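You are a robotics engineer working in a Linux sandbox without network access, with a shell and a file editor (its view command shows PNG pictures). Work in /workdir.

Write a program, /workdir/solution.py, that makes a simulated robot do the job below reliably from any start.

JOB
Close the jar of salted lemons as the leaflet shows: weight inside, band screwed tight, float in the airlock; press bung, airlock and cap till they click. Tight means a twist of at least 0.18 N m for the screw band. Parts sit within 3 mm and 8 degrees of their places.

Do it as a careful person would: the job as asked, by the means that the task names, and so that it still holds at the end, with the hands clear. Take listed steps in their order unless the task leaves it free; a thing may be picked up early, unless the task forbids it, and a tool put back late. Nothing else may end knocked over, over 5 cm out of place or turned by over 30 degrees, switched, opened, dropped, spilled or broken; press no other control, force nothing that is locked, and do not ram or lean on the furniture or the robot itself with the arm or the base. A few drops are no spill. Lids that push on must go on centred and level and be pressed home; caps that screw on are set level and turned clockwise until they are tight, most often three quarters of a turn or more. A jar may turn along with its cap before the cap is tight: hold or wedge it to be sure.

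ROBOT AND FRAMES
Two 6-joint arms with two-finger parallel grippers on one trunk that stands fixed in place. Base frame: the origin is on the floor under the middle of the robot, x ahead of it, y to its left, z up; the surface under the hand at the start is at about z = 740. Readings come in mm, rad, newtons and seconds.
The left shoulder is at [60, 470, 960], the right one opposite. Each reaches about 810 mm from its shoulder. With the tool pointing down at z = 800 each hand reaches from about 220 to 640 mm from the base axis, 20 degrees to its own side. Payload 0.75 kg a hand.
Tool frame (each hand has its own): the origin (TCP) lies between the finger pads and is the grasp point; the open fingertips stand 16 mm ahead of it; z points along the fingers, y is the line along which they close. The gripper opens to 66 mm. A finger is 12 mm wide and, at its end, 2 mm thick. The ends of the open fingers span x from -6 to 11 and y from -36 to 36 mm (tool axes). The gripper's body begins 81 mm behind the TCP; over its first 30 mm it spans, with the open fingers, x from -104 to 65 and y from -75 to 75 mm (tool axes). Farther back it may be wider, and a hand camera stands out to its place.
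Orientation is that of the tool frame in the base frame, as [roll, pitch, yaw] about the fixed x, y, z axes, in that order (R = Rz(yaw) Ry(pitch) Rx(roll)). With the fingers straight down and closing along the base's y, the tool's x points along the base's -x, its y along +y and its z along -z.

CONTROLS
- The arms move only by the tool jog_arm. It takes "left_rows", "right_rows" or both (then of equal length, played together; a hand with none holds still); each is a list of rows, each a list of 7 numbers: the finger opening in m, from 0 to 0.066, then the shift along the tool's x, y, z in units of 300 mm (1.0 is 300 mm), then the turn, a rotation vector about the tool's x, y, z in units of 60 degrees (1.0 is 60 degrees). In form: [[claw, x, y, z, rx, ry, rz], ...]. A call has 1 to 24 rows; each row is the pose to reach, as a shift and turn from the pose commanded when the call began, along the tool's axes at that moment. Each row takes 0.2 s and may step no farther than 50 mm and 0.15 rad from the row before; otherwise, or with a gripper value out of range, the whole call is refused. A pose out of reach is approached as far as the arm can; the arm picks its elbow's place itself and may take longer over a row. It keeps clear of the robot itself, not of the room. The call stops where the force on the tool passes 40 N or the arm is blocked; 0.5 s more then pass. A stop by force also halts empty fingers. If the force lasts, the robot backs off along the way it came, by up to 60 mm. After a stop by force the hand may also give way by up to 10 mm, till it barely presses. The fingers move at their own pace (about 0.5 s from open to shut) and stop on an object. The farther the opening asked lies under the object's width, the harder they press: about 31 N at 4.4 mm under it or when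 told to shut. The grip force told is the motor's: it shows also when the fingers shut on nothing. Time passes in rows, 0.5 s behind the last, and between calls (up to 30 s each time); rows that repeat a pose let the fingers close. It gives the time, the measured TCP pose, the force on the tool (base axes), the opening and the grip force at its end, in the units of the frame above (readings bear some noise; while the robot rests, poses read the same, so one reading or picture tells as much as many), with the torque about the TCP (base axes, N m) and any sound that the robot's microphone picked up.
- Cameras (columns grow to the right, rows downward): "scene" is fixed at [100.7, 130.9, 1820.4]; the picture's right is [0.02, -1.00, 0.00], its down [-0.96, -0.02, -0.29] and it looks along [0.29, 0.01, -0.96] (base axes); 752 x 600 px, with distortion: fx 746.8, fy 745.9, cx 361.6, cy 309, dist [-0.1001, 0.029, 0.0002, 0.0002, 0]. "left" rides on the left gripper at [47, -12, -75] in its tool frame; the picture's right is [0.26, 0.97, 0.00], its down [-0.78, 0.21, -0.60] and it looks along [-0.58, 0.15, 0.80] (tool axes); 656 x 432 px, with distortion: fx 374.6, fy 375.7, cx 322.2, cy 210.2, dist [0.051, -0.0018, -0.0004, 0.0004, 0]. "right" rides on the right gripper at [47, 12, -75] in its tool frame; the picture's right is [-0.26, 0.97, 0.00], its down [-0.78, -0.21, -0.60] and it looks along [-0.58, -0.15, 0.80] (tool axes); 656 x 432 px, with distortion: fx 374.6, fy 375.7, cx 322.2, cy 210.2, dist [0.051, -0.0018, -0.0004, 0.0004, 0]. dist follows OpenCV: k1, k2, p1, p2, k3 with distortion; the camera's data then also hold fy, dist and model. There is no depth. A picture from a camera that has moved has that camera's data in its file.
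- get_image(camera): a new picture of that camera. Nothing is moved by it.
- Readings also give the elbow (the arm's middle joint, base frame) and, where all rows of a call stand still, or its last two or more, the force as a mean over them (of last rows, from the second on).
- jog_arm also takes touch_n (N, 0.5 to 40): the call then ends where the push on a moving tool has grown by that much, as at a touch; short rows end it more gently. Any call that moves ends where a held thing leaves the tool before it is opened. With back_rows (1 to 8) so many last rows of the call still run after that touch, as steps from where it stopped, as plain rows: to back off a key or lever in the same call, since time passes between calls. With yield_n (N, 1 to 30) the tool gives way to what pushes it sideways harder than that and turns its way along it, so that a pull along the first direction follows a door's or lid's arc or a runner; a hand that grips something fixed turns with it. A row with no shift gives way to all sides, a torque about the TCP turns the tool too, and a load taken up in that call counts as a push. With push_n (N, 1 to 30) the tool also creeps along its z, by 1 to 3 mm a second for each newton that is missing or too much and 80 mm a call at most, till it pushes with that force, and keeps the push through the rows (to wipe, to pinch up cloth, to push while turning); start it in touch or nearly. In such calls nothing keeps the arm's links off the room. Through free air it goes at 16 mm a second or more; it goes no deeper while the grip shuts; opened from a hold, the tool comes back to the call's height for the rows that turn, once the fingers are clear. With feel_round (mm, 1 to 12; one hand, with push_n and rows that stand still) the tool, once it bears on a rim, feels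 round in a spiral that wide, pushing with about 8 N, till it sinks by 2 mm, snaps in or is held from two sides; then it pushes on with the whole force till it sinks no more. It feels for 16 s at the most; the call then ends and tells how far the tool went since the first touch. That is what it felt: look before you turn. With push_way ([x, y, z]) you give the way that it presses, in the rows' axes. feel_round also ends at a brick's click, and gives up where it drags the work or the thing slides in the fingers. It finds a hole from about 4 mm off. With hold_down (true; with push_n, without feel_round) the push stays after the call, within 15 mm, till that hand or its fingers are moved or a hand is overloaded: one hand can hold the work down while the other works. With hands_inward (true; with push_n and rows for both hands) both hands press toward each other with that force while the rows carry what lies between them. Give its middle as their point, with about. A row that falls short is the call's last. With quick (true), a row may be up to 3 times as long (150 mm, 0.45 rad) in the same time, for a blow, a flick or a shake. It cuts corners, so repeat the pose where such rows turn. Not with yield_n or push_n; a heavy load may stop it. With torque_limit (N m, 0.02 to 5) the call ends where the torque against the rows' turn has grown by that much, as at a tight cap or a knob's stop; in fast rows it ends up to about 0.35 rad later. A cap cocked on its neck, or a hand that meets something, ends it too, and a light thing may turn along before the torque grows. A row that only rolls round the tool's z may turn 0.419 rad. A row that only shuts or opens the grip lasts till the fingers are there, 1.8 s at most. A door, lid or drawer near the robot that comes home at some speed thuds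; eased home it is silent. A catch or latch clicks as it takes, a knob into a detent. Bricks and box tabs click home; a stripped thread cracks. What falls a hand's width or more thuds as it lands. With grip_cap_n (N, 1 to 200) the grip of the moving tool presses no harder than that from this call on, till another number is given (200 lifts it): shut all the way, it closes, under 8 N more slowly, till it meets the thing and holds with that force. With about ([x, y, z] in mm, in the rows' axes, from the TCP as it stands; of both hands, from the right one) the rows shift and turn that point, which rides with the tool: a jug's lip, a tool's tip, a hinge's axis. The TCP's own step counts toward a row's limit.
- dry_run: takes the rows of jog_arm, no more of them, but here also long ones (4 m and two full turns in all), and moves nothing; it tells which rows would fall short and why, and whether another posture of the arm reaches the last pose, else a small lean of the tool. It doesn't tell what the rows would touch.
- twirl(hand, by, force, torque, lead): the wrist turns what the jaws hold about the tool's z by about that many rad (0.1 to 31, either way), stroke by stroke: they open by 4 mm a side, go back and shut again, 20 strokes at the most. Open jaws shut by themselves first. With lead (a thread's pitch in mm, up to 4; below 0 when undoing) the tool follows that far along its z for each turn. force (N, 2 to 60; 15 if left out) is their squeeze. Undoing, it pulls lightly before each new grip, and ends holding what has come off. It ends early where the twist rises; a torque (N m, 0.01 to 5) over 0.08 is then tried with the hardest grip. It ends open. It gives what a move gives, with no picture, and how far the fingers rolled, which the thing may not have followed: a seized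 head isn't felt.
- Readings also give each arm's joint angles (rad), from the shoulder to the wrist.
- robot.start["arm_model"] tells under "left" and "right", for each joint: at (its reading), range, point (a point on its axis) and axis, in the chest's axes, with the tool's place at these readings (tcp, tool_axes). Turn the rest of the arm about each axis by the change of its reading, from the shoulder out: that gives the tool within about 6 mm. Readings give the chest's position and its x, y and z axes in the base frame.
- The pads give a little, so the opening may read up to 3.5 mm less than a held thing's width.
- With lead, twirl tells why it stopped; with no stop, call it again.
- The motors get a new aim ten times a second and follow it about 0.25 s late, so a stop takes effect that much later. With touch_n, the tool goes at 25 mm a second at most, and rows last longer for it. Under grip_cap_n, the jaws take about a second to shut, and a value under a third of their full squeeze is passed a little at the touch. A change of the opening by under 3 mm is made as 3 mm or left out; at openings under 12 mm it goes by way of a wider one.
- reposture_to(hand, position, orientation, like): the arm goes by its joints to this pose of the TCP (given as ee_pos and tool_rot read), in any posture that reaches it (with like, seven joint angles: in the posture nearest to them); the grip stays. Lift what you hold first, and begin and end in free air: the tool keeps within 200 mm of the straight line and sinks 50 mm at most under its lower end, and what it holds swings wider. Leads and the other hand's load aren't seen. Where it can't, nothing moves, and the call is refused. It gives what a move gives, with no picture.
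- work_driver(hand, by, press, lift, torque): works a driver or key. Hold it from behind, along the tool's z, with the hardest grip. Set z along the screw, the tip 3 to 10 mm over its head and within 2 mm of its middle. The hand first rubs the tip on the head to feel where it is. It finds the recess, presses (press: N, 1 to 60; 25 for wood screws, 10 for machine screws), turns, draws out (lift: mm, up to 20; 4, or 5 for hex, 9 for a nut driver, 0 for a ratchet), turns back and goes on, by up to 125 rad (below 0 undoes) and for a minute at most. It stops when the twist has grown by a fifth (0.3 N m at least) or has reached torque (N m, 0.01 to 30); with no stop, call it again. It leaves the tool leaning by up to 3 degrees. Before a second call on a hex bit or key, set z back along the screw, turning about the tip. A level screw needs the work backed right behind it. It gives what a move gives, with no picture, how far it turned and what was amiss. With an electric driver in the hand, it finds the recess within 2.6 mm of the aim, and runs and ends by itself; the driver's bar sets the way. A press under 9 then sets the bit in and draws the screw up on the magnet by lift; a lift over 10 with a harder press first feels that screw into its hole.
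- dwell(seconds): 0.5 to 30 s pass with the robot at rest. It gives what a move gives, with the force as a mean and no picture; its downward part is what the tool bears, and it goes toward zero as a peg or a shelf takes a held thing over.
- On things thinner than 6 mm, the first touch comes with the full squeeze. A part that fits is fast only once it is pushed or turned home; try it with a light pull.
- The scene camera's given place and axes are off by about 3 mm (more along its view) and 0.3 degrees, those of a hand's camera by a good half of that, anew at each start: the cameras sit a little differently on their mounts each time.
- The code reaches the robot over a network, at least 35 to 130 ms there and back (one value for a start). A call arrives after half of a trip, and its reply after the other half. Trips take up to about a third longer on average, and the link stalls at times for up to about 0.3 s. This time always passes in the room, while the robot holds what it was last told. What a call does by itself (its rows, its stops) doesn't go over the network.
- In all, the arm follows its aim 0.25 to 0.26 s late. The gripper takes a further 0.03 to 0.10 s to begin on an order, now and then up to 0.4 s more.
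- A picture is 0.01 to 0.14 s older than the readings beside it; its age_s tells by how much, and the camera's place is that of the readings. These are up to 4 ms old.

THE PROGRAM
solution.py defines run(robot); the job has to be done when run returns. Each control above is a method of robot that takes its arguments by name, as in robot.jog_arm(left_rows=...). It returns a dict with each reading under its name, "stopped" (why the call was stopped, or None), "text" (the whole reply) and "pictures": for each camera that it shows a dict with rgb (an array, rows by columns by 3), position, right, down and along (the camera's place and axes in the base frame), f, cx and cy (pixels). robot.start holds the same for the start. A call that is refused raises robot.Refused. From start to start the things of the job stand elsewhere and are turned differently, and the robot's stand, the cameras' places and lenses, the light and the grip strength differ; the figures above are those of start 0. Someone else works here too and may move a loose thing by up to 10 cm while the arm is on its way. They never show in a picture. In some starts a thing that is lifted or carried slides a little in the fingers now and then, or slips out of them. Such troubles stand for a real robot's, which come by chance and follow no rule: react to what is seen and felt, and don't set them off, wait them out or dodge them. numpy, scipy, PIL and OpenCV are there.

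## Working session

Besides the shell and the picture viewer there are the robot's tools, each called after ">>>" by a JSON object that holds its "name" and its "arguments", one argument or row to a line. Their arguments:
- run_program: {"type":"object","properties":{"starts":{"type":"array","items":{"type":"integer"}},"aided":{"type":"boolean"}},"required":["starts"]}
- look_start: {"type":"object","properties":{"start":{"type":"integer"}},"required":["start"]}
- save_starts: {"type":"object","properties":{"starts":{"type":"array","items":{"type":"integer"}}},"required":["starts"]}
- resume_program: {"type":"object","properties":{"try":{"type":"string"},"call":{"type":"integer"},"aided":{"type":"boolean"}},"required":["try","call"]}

Start 0 reads:
time_s: 0.0
left_ee_pos: [364.3, 205.0, 1051.7]
left_tool_rot: [3.131, -0.01, 3.14]
left_ft_force: [-0.1, -0.8, 1.0]
left_torque: [0.04, 0.04, -0.02]
left_gripper_width: 66.0
left_gripper_force: 0.0
left_joint angles: [0.717, 0.161, 0.0, 1.395, 0.0, 1.602, 0.714]
left_elbow: [139.9, 400.0, 1246.9]
right_ee_pos: [276.7, -81.6, 1048.6]
right_tool_rot: [-3.126, -0.009, -3.138]
right_ft_force: [-0.7, 0.7, 0.1]
right_torque: [-0.02, -0.02, -0.02]
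right_gripper_width: 66.0
right_gripper_force: 0.2
right_joint angles: [1.061, 0.312, 0.0, 1.189, 0.0, 1.66, 1.058]
right_elbow: [133.0, -340.0, 1226.9]
chest position: [-0.1, -0.2, 960.1]
chest axes: [[1.0, 0.0004, 0.0], [-0.0004, 1.0, 0.0], [0.0, 0.0, 1.0]]
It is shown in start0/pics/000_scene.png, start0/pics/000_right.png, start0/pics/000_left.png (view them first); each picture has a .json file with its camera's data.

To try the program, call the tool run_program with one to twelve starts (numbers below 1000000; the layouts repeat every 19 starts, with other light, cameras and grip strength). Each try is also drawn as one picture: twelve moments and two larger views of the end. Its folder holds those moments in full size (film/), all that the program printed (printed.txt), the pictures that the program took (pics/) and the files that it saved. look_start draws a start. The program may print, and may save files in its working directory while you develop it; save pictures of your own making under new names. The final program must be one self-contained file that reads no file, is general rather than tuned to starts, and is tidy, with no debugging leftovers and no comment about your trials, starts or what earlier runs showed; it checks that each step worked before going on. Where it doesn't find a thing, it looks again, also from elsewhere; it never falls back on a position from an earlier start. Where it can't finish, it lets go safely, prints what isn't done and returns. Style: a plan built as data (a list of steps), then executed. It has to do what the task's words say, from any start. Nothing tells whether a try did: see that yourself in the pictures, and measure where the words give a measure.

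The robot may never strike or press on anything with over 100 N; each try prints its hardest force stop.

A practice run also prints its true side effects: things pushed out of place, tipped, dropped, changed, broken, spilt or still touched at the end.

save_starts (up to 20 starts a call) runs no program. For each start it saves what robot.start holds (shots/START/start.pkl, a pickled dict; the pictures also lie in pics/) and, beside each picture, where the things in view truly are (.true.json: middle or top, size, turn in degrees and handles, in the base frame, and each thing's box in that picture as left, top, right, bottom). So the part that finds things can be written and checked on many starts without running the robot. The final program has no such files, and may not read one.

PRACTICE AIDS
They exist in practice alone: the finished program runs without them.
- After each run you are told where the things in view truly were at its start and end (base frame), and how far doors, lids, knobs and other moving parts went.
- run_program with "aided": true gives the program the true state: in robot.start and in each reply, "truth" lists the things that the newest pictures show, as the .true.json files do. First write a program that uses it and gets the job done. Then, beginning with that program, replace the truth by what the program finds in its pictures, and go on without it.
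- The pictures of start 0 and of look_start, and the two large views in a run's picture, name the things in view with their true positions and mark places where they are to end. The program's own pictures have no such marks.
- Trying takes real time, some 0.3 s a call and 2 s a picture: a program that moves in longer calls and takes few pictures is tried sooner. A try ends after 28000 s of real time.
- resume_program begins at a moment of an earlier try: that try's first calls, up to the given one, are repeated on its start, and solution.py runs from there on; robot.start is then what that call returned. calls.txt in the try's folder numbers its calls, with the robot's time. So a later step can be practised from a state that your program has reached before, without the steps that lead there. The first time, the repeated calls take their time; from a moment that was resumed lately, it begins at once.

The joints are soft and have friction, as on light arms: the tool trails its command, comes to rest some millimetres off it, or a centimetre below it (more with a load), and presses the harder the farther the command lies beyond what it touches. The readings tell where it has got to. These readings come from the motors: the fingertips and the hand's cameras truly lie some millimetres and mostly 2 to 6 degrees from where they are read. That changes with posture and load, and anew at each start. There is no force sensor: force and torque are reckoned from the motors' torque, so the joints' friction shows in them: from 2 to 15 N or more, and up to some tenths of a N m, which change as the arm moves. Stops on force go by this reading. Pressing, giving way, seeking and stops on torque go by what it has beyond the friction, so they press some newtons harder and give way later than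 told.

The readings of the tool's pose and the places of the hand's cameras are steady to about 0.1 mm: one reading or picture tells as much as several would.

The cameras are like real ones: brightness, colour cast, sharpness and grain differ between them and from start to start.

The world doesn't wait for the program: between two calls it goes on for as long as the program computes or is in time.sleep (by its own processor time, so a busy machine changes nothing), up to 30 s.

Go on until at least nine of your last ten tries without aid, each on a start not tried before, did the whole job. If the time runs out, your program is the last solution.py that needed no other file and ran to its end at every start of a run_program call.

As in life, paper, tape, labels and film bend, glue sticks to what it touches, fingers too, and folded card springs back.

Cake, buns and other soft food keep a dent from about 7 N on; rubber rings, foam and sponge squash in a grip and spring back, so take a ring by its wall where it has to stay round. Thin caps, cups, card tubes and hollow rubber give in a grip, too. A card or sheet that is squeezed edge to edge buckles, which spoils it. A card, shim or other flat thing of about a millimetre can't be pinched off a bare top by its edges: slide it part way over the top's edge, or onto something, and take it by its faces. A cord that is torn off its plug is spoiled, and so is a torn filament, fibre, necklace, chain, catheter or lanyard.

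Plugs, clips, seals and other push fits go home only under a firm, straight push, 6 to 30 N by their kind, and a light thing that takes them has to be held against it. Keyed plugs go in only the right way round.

```bash
cd /workdir; ls -laR . | head -50; for f in start0/pics/*.json; do echo $f; cat $f; echo; done; nproc; free -g; python3 -V; pip list 2>/dev/null
```

```text
.:
total 16
drwxr-xr-x  4 agent agent 4096 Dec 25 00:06 .
drwxr-xr-x 22 root  root  4096 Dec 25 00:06 ..
drwxr-xr-x  2 agent agent 4096 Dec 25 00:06 pics
drwxr-xr-x  3 agent agent 4096 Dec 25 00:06 start0

./pics:
total 8
drwxr-xr-x 2 agent agent 4096 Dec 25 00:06 .
drwxr-xr-x 4 agent agent 4096 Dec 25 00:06 ..

./start0:
total 12
drwxr-xr-x 3 agent agent 4096 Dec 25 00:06 .
drwxr-xr-x 4 agent agent 4096 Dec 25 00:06 ..
drwxr-xr-x 2 agent agent 4096 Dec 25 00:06 pics

./start0/pics:
total 1156
drwxr-xr-x 2 agent agent   4096 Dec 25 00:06 .
drwxr-xr-x 3 agent agent   4096 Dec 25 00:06 ..
-rw-r--r-- 1 agent agent    273 Jan  1  1970 000_left.json
-rw-r--r-- 1 agent agent 328293 Jan  1  1970 000_left.png
-rw-r--r-- 1 agent agent    275 Jan  1  1970 000_right.json
-rw-r--r-- 1 agent agent 325975 Jan  1  1970 000_right.png
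-rw-r--r-- 1 agent agent    273 Jan  1  1970 000_scene.json
-rw-r--r-- 1 agent agent 502248 Jan  1  1970 000_scene.png
start0/pics/000_left.json
{"position": [317.7, 191.3, 1127.1], "right": [-0.2535, 0.9672, 0.0132], "down": [0.7824, 0.197, 0.5908], "along": [0.5689, 0.1601, -0.8067], "f": 374.6, "cx": 322.2, "cy": 210.2, "fy": 375.7, "dist": [0.051, -0.0018, -0.0004, 0.0004, 0], "model": "radial", "age_s": 0.044}
start0/pics/000_right.json
{"position": [230.8, -68.5, 1123.4], "right": [0.2523, 0.9675, -0.0168], "down": [0.7815, -0.1935, 0.5931], "along": [0.5706, -0.1628, -0.805], "f": 374.6, "cx": 322.2, "cy": 210.2, "fy": 375.7, "dist": [0.051, -0.0018, -0.0004, 0.0004, 0], "model": "radial", "age_s": 0.046}
start0/pics/000_scene.json
{"position": [100.7, 130.9, 1820.4], "right": [0.0239, -0.9997, 0.0], "down": [-0.9578, -0.0229, -0.2864], "along": [0.2863, 0.0068, -0.9581], "f": 746.8, "cx": 361.6, "cy": 309.0, "fy": 745.9, "dist": [-0.1001, 0.029, 0.0002, 0.0002, 0], "model": "radial", "age_s": 0.039}
2
               total        used        free      shared  buff/cache   available
Mem:               3           0           3           0           0           3
Swap:              0           0           0
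Python 3.13.15
```

View /workdir/start0/pics/000_scene.png

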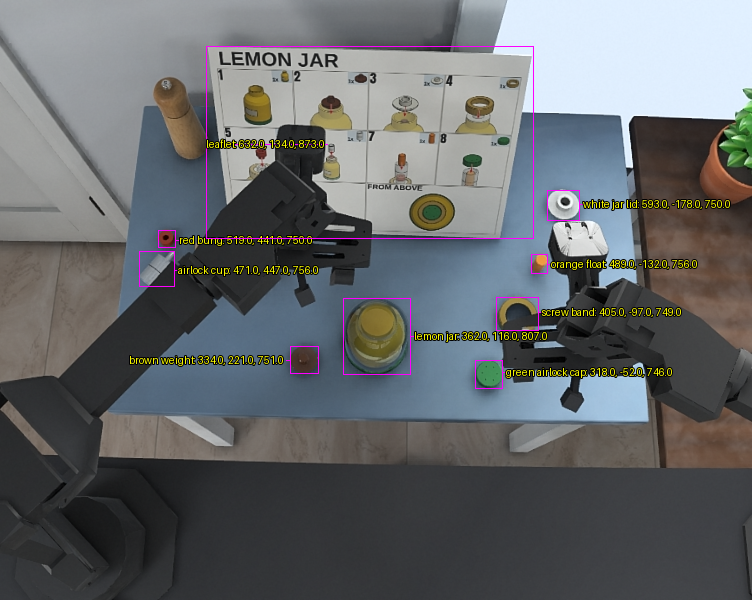

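View /workdir/start0/pics/000_right.png

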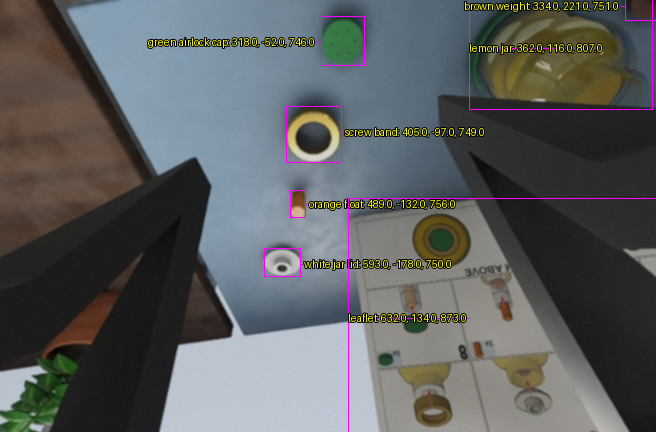

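View /workdir/start0/pics/000_left.png

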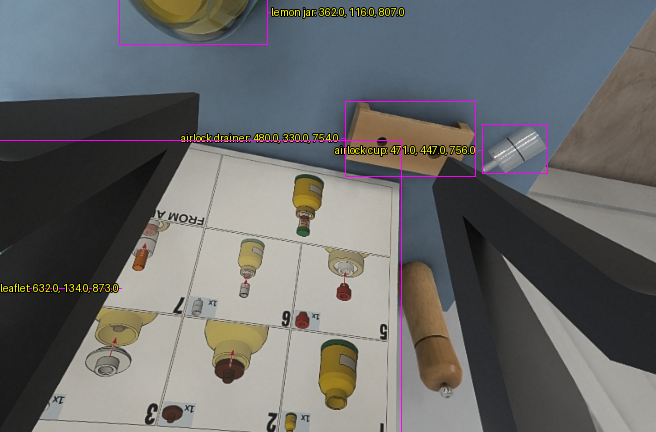

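>>> {"name": "save_starts", "arguments": {
  "starts": [0,1,2,3,4,5,6,7,8,9,10,11,12,13,14,15,16,17,18]
}}

```text
shots/0: start.pkl, pics/000_scene.true.json, pics/000_right.true.json, pics/000_left.true.json
shots/1: start.pkl, pics/000_scene.true.json, pics/000_right.true.json, pics/000_left.true.json
shots/2: start.pkl, pics/000_scene.true.json, pics/000_right.true.json, pics/000_left.true.json
shots/3: start.pkl, pics/000_scene.true.json, pics/000_right.true.json, pics/000_left.true.json
shots/4: start.pkl, pics/000_scene.true.json, pics/000_right.true.json, pics/000_left.true.json
shots/5: start.pkl, pics/000_scene.true.json, pics/000_right.true.json, pics/000_left.true.json
shots/6: start.pkl, pics/000_scene.true.json, pics/000_right.true.json, pics/000_left.true.json
shots/7: start.pkl, pics/000_scene.true.json, pics/000_right.true.json, pics/000_left.true.json
shots/8: start.pkl, pics/000_scene.true.json, pics/000_right.true.json, pics/000_left.true.json
shots/9: start.pkl, pics/000_scene.true.json, pics/000_right.true.json, pics/000_left.true.json
shots/10: start.pkl, pics/000_scene.true.json, pics/000_right.true.json, pics/000_left.true.json
shots/11: start.pkl, pics/000_scene.true.json, pics/000_right.true.json, pics/000_left.true.json
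shots/12: start.pkl, pics/000_scene.true.json, pics/000_right.true.json, pics/000_left.true.json
shots/13: start.pkl, pics/000_scene.true.json, pics/000_right.true.json, pics/000_left.true.json
shots/14: start.pkl, pics/000_scene.true.json, pics/000_right.true.json, pics/000_left.true.json
shots/15: start.pkl, pics/000_scene.true.json, pics/000_right.true.json, pics/000_left.true.json
shots/16: start.pkl, pics/000_scene.true.json, pics/000_right.true.json, pics/000_left.true.json
shots/17: start.pkl, pics/000_scene.true.json, pics/000_right.true.json, pics/000_left.true.json
shots/18: start.pkl, pics/000_scene.true.json, pics/000_right.true.json, pics/000_left.true.json
```

```bash
cd /workdir; ls -R shots/0; cat shots/0/pics/*.true.json; python3 -c "
import pickle,numpy as np
d=pickle.load(open('shots/0/start.pkl','rb'))
def show(x,ind=0):
    for k,v in x.items():
        if isinstance(v,dict): print(' '*ind+k); show(v,ind+2)
        elif isinstance(v,np.ndarray) and v.size>50: print(' '*ind+k,v.shape,v.dtype)
        else: print(' '*ind+k,repr(v))
show(d)
import cv2,scipy,PIL;print(cv2.__version__,scipy.__version__,np.__version__,PIL.__version__)
"; python3 -c "import torch" ; python3 -c "import sklearn"; python3 -c "import matplotlib"; which gcc g++ cc
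```

```text
shots/0:
pics
start.pkl

shots/0/pics:
000_left.json
000_left.png
000_left.true.json
000_right.json
000_right.png
000_right.true.json
000_scene.json
000_scene.png
000_scene.true.json
{"time_s": 0.0, "things": [{"name": "lemon jar", "centre": [362.0, 116.0, 807.0], "size": [94.0, 94.0, 135.0], "yaw": 114.0, "tilt": 0, "foot_top_z": [740.0, 875.0], "box": [119, -16, 267, 44]}, {"name": "brown weight", "centre": [334.0, 221.0, 751.0], "size": [40.0, 40.0, 23.0], "yaw": -61.0, "tilt": 0, "foot_top_z": [740.0, 763.0]}, {"name": "white jar lid", "centre": [593.0, -178.0, 750.0], "size": [51.0, 51.0, 20.0], "yaw": -172.0, "tilt": 0, "foot_top_z": [740.0, 760.0]}, {"name": "orange float", "centre": [489.0, -132.0, 756.0], "size": [18.0, 18.0, 33.0], "yaw": -92.0, "tilt": 0, "foot_top_z": [740.0, 773.0]}, {"name": "screw band", "centre": [405.0, -97.0, 749.0], "size": [59.0, 59.0, 18.0], "yaw": -28.0, "tilt": 0, "foot_top_z": [740.0, 758.0]}, {"name": "red bung", "centre": [519.0, 441.0, 750.0], "size": [23.0, 22.0, 21.0], "yaw": -35.0, "tilt": 0, "foot_top_z": [740.0, 761.0]}, {"name": "airlock cup", "centre": [471.0, 447.0, 756.0], "size": [32.0, 32.0, 62.0], "yaw": 145.0, "tilt": 90, "foot_top_z": [740.0, 772.0], "box": [482, 124, 547, 173]}, {"name": "green airlock cap", "centre": [318.0, -52.0, 746.0], "size": [39.0, 39.0, 13.0], "yaw": -94.0, "tilt": 0, "foot_top_z": [740.0, 753.0]}, {"name": "airlock drainer", "centre": [480.0, 330.0, 754.0], "size": [124.0, 56.0, 28.0], "yaw": -90.0, "tilt": 0, "foot_top_z": [740.0, 768.0], "box": [345, 101, 475, 176]}, {"name": "leaflet", "centre": [632.0, 134.0, 873.0], "size": [420.0, 193.0, 265.0], "yaw": -91.0, "tilt": 0, "foot_top_z": [740.0, 1005.0], "box": [-24, 140, 401, 441]}]}{"time_s": 0.0, "things": [{"name": "lemon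 jar", "centre": [362.0, 116.0, 807.0], "size": [94.0, 94.0, 135.0], "yaw": 114.0, "tilt": 0, "foot_top_z": [740.0, 875.0], "box": [469, -10, 652, 109]}, {"name": "brown weight", "centre": [334.0, 221.0, 751.0], "size": [40.0, 40.0, 23.0], "yaw": -61.0, "tilt": 0, "foot_top_z": [740.0, 763.0], "box": [625, -22, 669, 20]}, {"name": "white jar lid", "centre": [593.0, -178.0, 750.0], "size": [51.0, 51.0, 20.0], "yaw": -172.0, "tilt": 0, "foot_top_z": [740.0, 760.0], "box": [264, 248, 300, 276]}, {"name": "orange float", "centre": [489.0, -132.0, 756.0], "size": [18.0, 18.0, 33.0], "yaw": -92.0, "tilt": 0, "foot_top_z": [740.0, 773.0], "box": [290, 190, 305, 217]}, {"name": "screw band", "centre": [405.0, -97.0, 749.0], "size": [59.0, 59.0, 18.0], "yaw": -28.0, "tilt": 0, "foot_top_z": [740.0, 758.0], "box": [286, 106, 341, 162]}, {"name": "red bung", "centre": [519.0, 441.0, 750.0], "size": [23.0, 22.0, 21.0], "yaw": -35.0, "tilt": 0, "foot_top_z": [740.0, 761.0]}, {"name": "airlock cup", "centre": [471.0, 447.0, 756.0], "size": [32.0, 32.0, 62.0], "yaw": 145.0, "tilt": 90, "foot_top_z": [740.0, 772.0]}, {"name": "green airlock cap", "centre": [318.0, -52.0, 746.0], "size": [39.0, 39.0, 13.0], "yaw": -94.0, "tilt": 0, "foot_top_z": [740.0, 753.0], "box": [321, 16, 364, 65]}, {"name": "airlock drainer", "centre": [480.0, 330.0, 754.0], "size": [124.0, 56.0, 28.0], "yaw": -90.0, "tilt": 0, "foot_top_z": [740.0, 768.0]}, {"name": "leaflet", "centre": [632.0, 134.0, 873.0], "size": [420.0, 193.0, 265.0], "yaw": -91.0, "tilt": 0, "foot_top_z": [740.0, 1005.0], "box": [348, 198, 669, 442]}]}{"time_s": 0.0, "things": [{"name": "lemon jar", "centre": [362.0, 116.0, 807.0], "size": [94.0, 94.0, 135.0], "yaw": 114.0, "tilt": 0, "foot_top_z": [740.0, 875.0], "box": [343, 298, 410, 374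]}, {"name": "brown weight", "centre": [334.0, 221.0, 751.0], "size": [40.0, 40.0, 23.0], "yaw": -61.0, "tilt": 0, "foot_top_z": [740.0, 763.0], "box": [290, 346, 318, 373]}, {"name": "white jar lid", "centre": [593.0, -178.0, 750.0], "size": [51.0, 51.0, 20.0], "yaw": -172.0, "tilt": 0, "foot_top_z": [740.0, 760.0], "box": [547, 190, 579, 220]}, {"name": "orange float", "centre": [489.0, -132.0, 756.0], "size": [18.0, 18.0, 33.0], "yaw": -92.0, "tilt": 0, "foot_top_z": [740.0, 773.0], "box": [531, 254, 547, 273]}, {"name": "screw band", "centre": [405.0, -97.0, 749.0], "size": [59.0, 59.0, 18.0], "yaw": -28.0, "tilt": 0, "foot_top_z": [740.0, 758.0], "box": [496, 297, 538, 330]}, {"name": "red bung", "centre": [519.0, 441.0, 750.0], "size": [23.0, 22.0, 21.0], "yaw": -35.0, "tilt": 0, "foot_top_z": [740.0, 761.0], "box": [158, 230, 175, 247]}, {"name": "airlock cup", "centre": [471.0, 447.0, 756.0], "size": [32.0, 32.0, 62.0], "yaw": 145.0, "tilt": 90, "foot_top_z": [740.0, 772.0], "box": [139, 251, 174, 286]}, {"name": "green airlock cap", "centre": [318.0, -52.0, 746.0], "size": [39.0, 39.0, 13.0], "yaw": -94.0, "tilt": 0, "foot_top_z": [740.0, 753.0], "box": [475, 360, 502, 388]}, {"name": "airlock drainer", "centre": [480.0, 330.0, 754.0], "size": [124.0, 56.0, 28.0], "yaw": -90.0, "tilt": 0, "foot_top_z": [740.0, 768.0]}, {"name": "leaflet", "centre": [632.0, 134.0, 873.0], "size": [420.0, 193.0, 265.0], "yaw": -91.0, "tilt": 0, "foot_top_z": [740.0, 1005.0], "box": [206, 46, 533, 238]}]}stopped None
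text 'time_s: 0.0\nleft_ee_pos: [364.3, 205.0, 1051.7]\nleft_tool_rot: [3.131, -0.01, 3.14]\nleft_ft_force: [-0.1, -0.8, 1.0]\nleft_torque: [0.04, 0.04, -0.02]\nleft_gripper_width: 66.0\nleft_gripper_force: 0.0\nleft_joint angles: [0.717, 0.161, 0.0, 1.395, 0.0, 1.602, 0.714]\nleft_elbow: [139.9, 400.0, 1246.9]\nright_ee_pos: [276.7, -81.6, 1048.6]\nright_tool_rot: [-3.126, -0.009, -3.138]\nright_ft_force: [-0.7, 0.7, 0.1]\nright_torque: [-0.02, -0.02, -0.02]\nright_gripper_width: 66.0\nright_gripper_force: 0.2\nright_joint angles: [1.061, 0.312, 0.0, 1.189, 0.0, 1.66, 1.058]\nright_elbow: [133.0, -340.0, 1226.9]\nchest position: [-0.1, -0.2, 960.1]\nchest axes: [[1.0, 0.0004, 0.0], [-0.0004, 1.0, 0.0], [0.0, 0.0, 1.0]]'
time_s 0.0
left_ee_pos [364.3, 205.0, 1051.7]
left_tool_rot [3.131, -0.01, 3.14]
left_ft_force [-0.1, -0.8, 1.0]
left_torque [0.04, 0.04, -0.02]
left_gripper_width 66.0
left_gripper_force 0.0
left_joint angles [0.717, 0.161, 0.0, 1.395, 0.0, 1.602, 0.714]
left_elbow [139.9, 400.0, 1246.9]
right_ee_pos [276.7, -81.6, 1048.6]
right_tool_rot [-3.126, -0.009, -3.138]
right_ft_force [-0.7, 0.7, 0.1]
right_torque [-0.02, -0.02, -0.02]
right_gripper_width 66.0
right_gripper_force 0.2
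right_joint angles [1.061, 0.312, 0.0, 1.189, 0.0, 1.66, 1.058]
right_elbow [133.0, -340.0, 1226.9]
chest position [-0.1, -0.2, 960.1]
chest axes [[1.0, 0.0004, 0.0], [-0.0004, 1.0, 0.0], [0.0, 0.0, 1.0]]
pictures
  scene
    position array([ 100.7,  130.9, 1820.4])
    right array([ 0.0239, -0.9997,  0.    ])
    down array([-0.9578, -0.0229, -0.2864])
    along array([ 0.2863,  0.0068, -0.9581])
    f 746.8
    cx 361.6
    cy 309.0
    fy 745.9
    dist array([-0.1001,  0.029 ,  0.0002,  0.0002,  0.    ])
    model 'radial'
    age_s 0.039
    rgb (600, 752, 3) uint8
  right
    position array([ 230.8,  -68.5, 1123.4])
    right array([ 0.2523,  0.9675, -0.0168])
    down array([ 0.7815, -0.1935,  0.5931])
    along array([ 0.5706, -0.1628, -0.805 ])
    f 374.6
    cx 322.2
    cy 210.2
    fy 375.7
    dist array([ 0.051 , -0.0018, -0.0004,  0.0004,  0.    ])
    model 'radial'
    age_s 0.046
    rgb (432, 656, 3) uint8
  left
    position array([ 317.7,  191.3, 1127.1])
    right array([-0.2535,  0.9672,  0.0132])
    down array([0.7824, 0.197 , 0.5908])
    along array([ 0.5689,  0.1601, -0.8067])
    f 374.6
    cx 322.2
    cy 210.2
    fy 375.7
    dist array([ 0.051 , -0.0018, -0.0004,  0.0004,  0.    ])
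    model 'radial'
    age_s 0.044
    rgb (432, 656, 3) uint8
arm_model
  left
    at [0.71716, 0.16109, 0.0, 1.39365, -0.00087, 1.60256, 0.71401]
    range [[-3.05433, 3.05433], [-1.81514, 1.22173], [0.0, 0.0], [0.03491, 3.10669], [-3.05433, 3.05433], [-1.8326, 2.19911], [-3.05433, 3.05433]]
    point [[60.0, 470.0, -48.0], [60.0, 470.0, 0.0], [60.0, 470.0, 0.0], [140.5, 399.7, 286.6], [291.3, 268.3, 289.8], [366.6, 202.6, 291.4], [365.4, 203.7, 186.7]]
    axis [[0.0, 0.0, -1.0], [0.6573, 0.7536, 0.0], [0.0, 0.0, 0.0], [0.6573, 0.7536, 0.0], [-0.7535, 0.6572, -0.0161], [0.6573, 0.7536, 0.0009], [0.0113, -0.011, 0.9999]]
    slides [False, False, False, False, False, False, False]
    tcp [364.4, 204.8, 91.7]
    tool_axes [[-0.9999, 0.0023, 0.0105], [0.0024, 0.9999, 0.011], [-0.0105, 0.011, -0.9999]]
  right
    at [1.06186, 0.31206, 0.0, 1.18805, 0.0007, 1.65911, 1.05715]
    range [[-3.05433, 3.05433], [-1.81514, 1.22173], [0.0, 0.0], [0.03491, 3.10669], [-3.05433, 3.05433], [-1.8326, 2.19911], [-3.05433, 3.05433]]
    point [[60.0, -470.0, -48.1], [60.0, -470.0, 0.0], [60.0, -470.0, 0.0], [132.5, -340.1, 267.2], [229.7, -165.9, 281.4], [278.3, -78.7, 288.4], [277.3, -80.3, 183.7]]
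    axis [[0.0, 0.0, 1.0], [-0.8733, 0.4872, 0.0], [0.0, 0.0, 0.0], [-0.8733, 0.4872, 0.0], [0.486, 0.8711, 0.0706], [-0.8733, 0.4872, 0.0008], [-0.0092, -0.015, -0.9998]]
    slides [False, False, False, False, False, False, False]
    tcp [276.5, -81.7, 88.7]
    tool_axes [[-1.0, -0.0039, 0.0085], [-0.004, 0.9999, -0.015], [-0.0084, -0.015, -0.9999]]
4.12.0 1.16.1 2.3.5 12.3.0Traceback (most recent call last):
  File "<string>", line 1, in <module>
    import torch
ModuleNotFoundError: No module named 'torch'
Traceback (most recent call last):
  File "<string>", line 1, in <module>
    import sklearn
ModuleNotFoundError: No module named 'sklearn'
Traceback (most recent call last):
  File "<string>", line 1, in <module>
    import matplotlib
ModuleNotFoundError: No module named 'matplotlib'
which: no gcc in (/usr/local/sbin:/usr/local/bin:/usr/sbin:/usr/bin:/sbin:/bin)
which: no g++ in (/usr/local/sbin:/usr/local/bin:/usr/sbin:/usr/bin:/sbin:/bin)
which: no cc in (/usr/local/sbin:/usr/local/bin:/usr/sbin:/usr/bin:/sbin:/bin)
```

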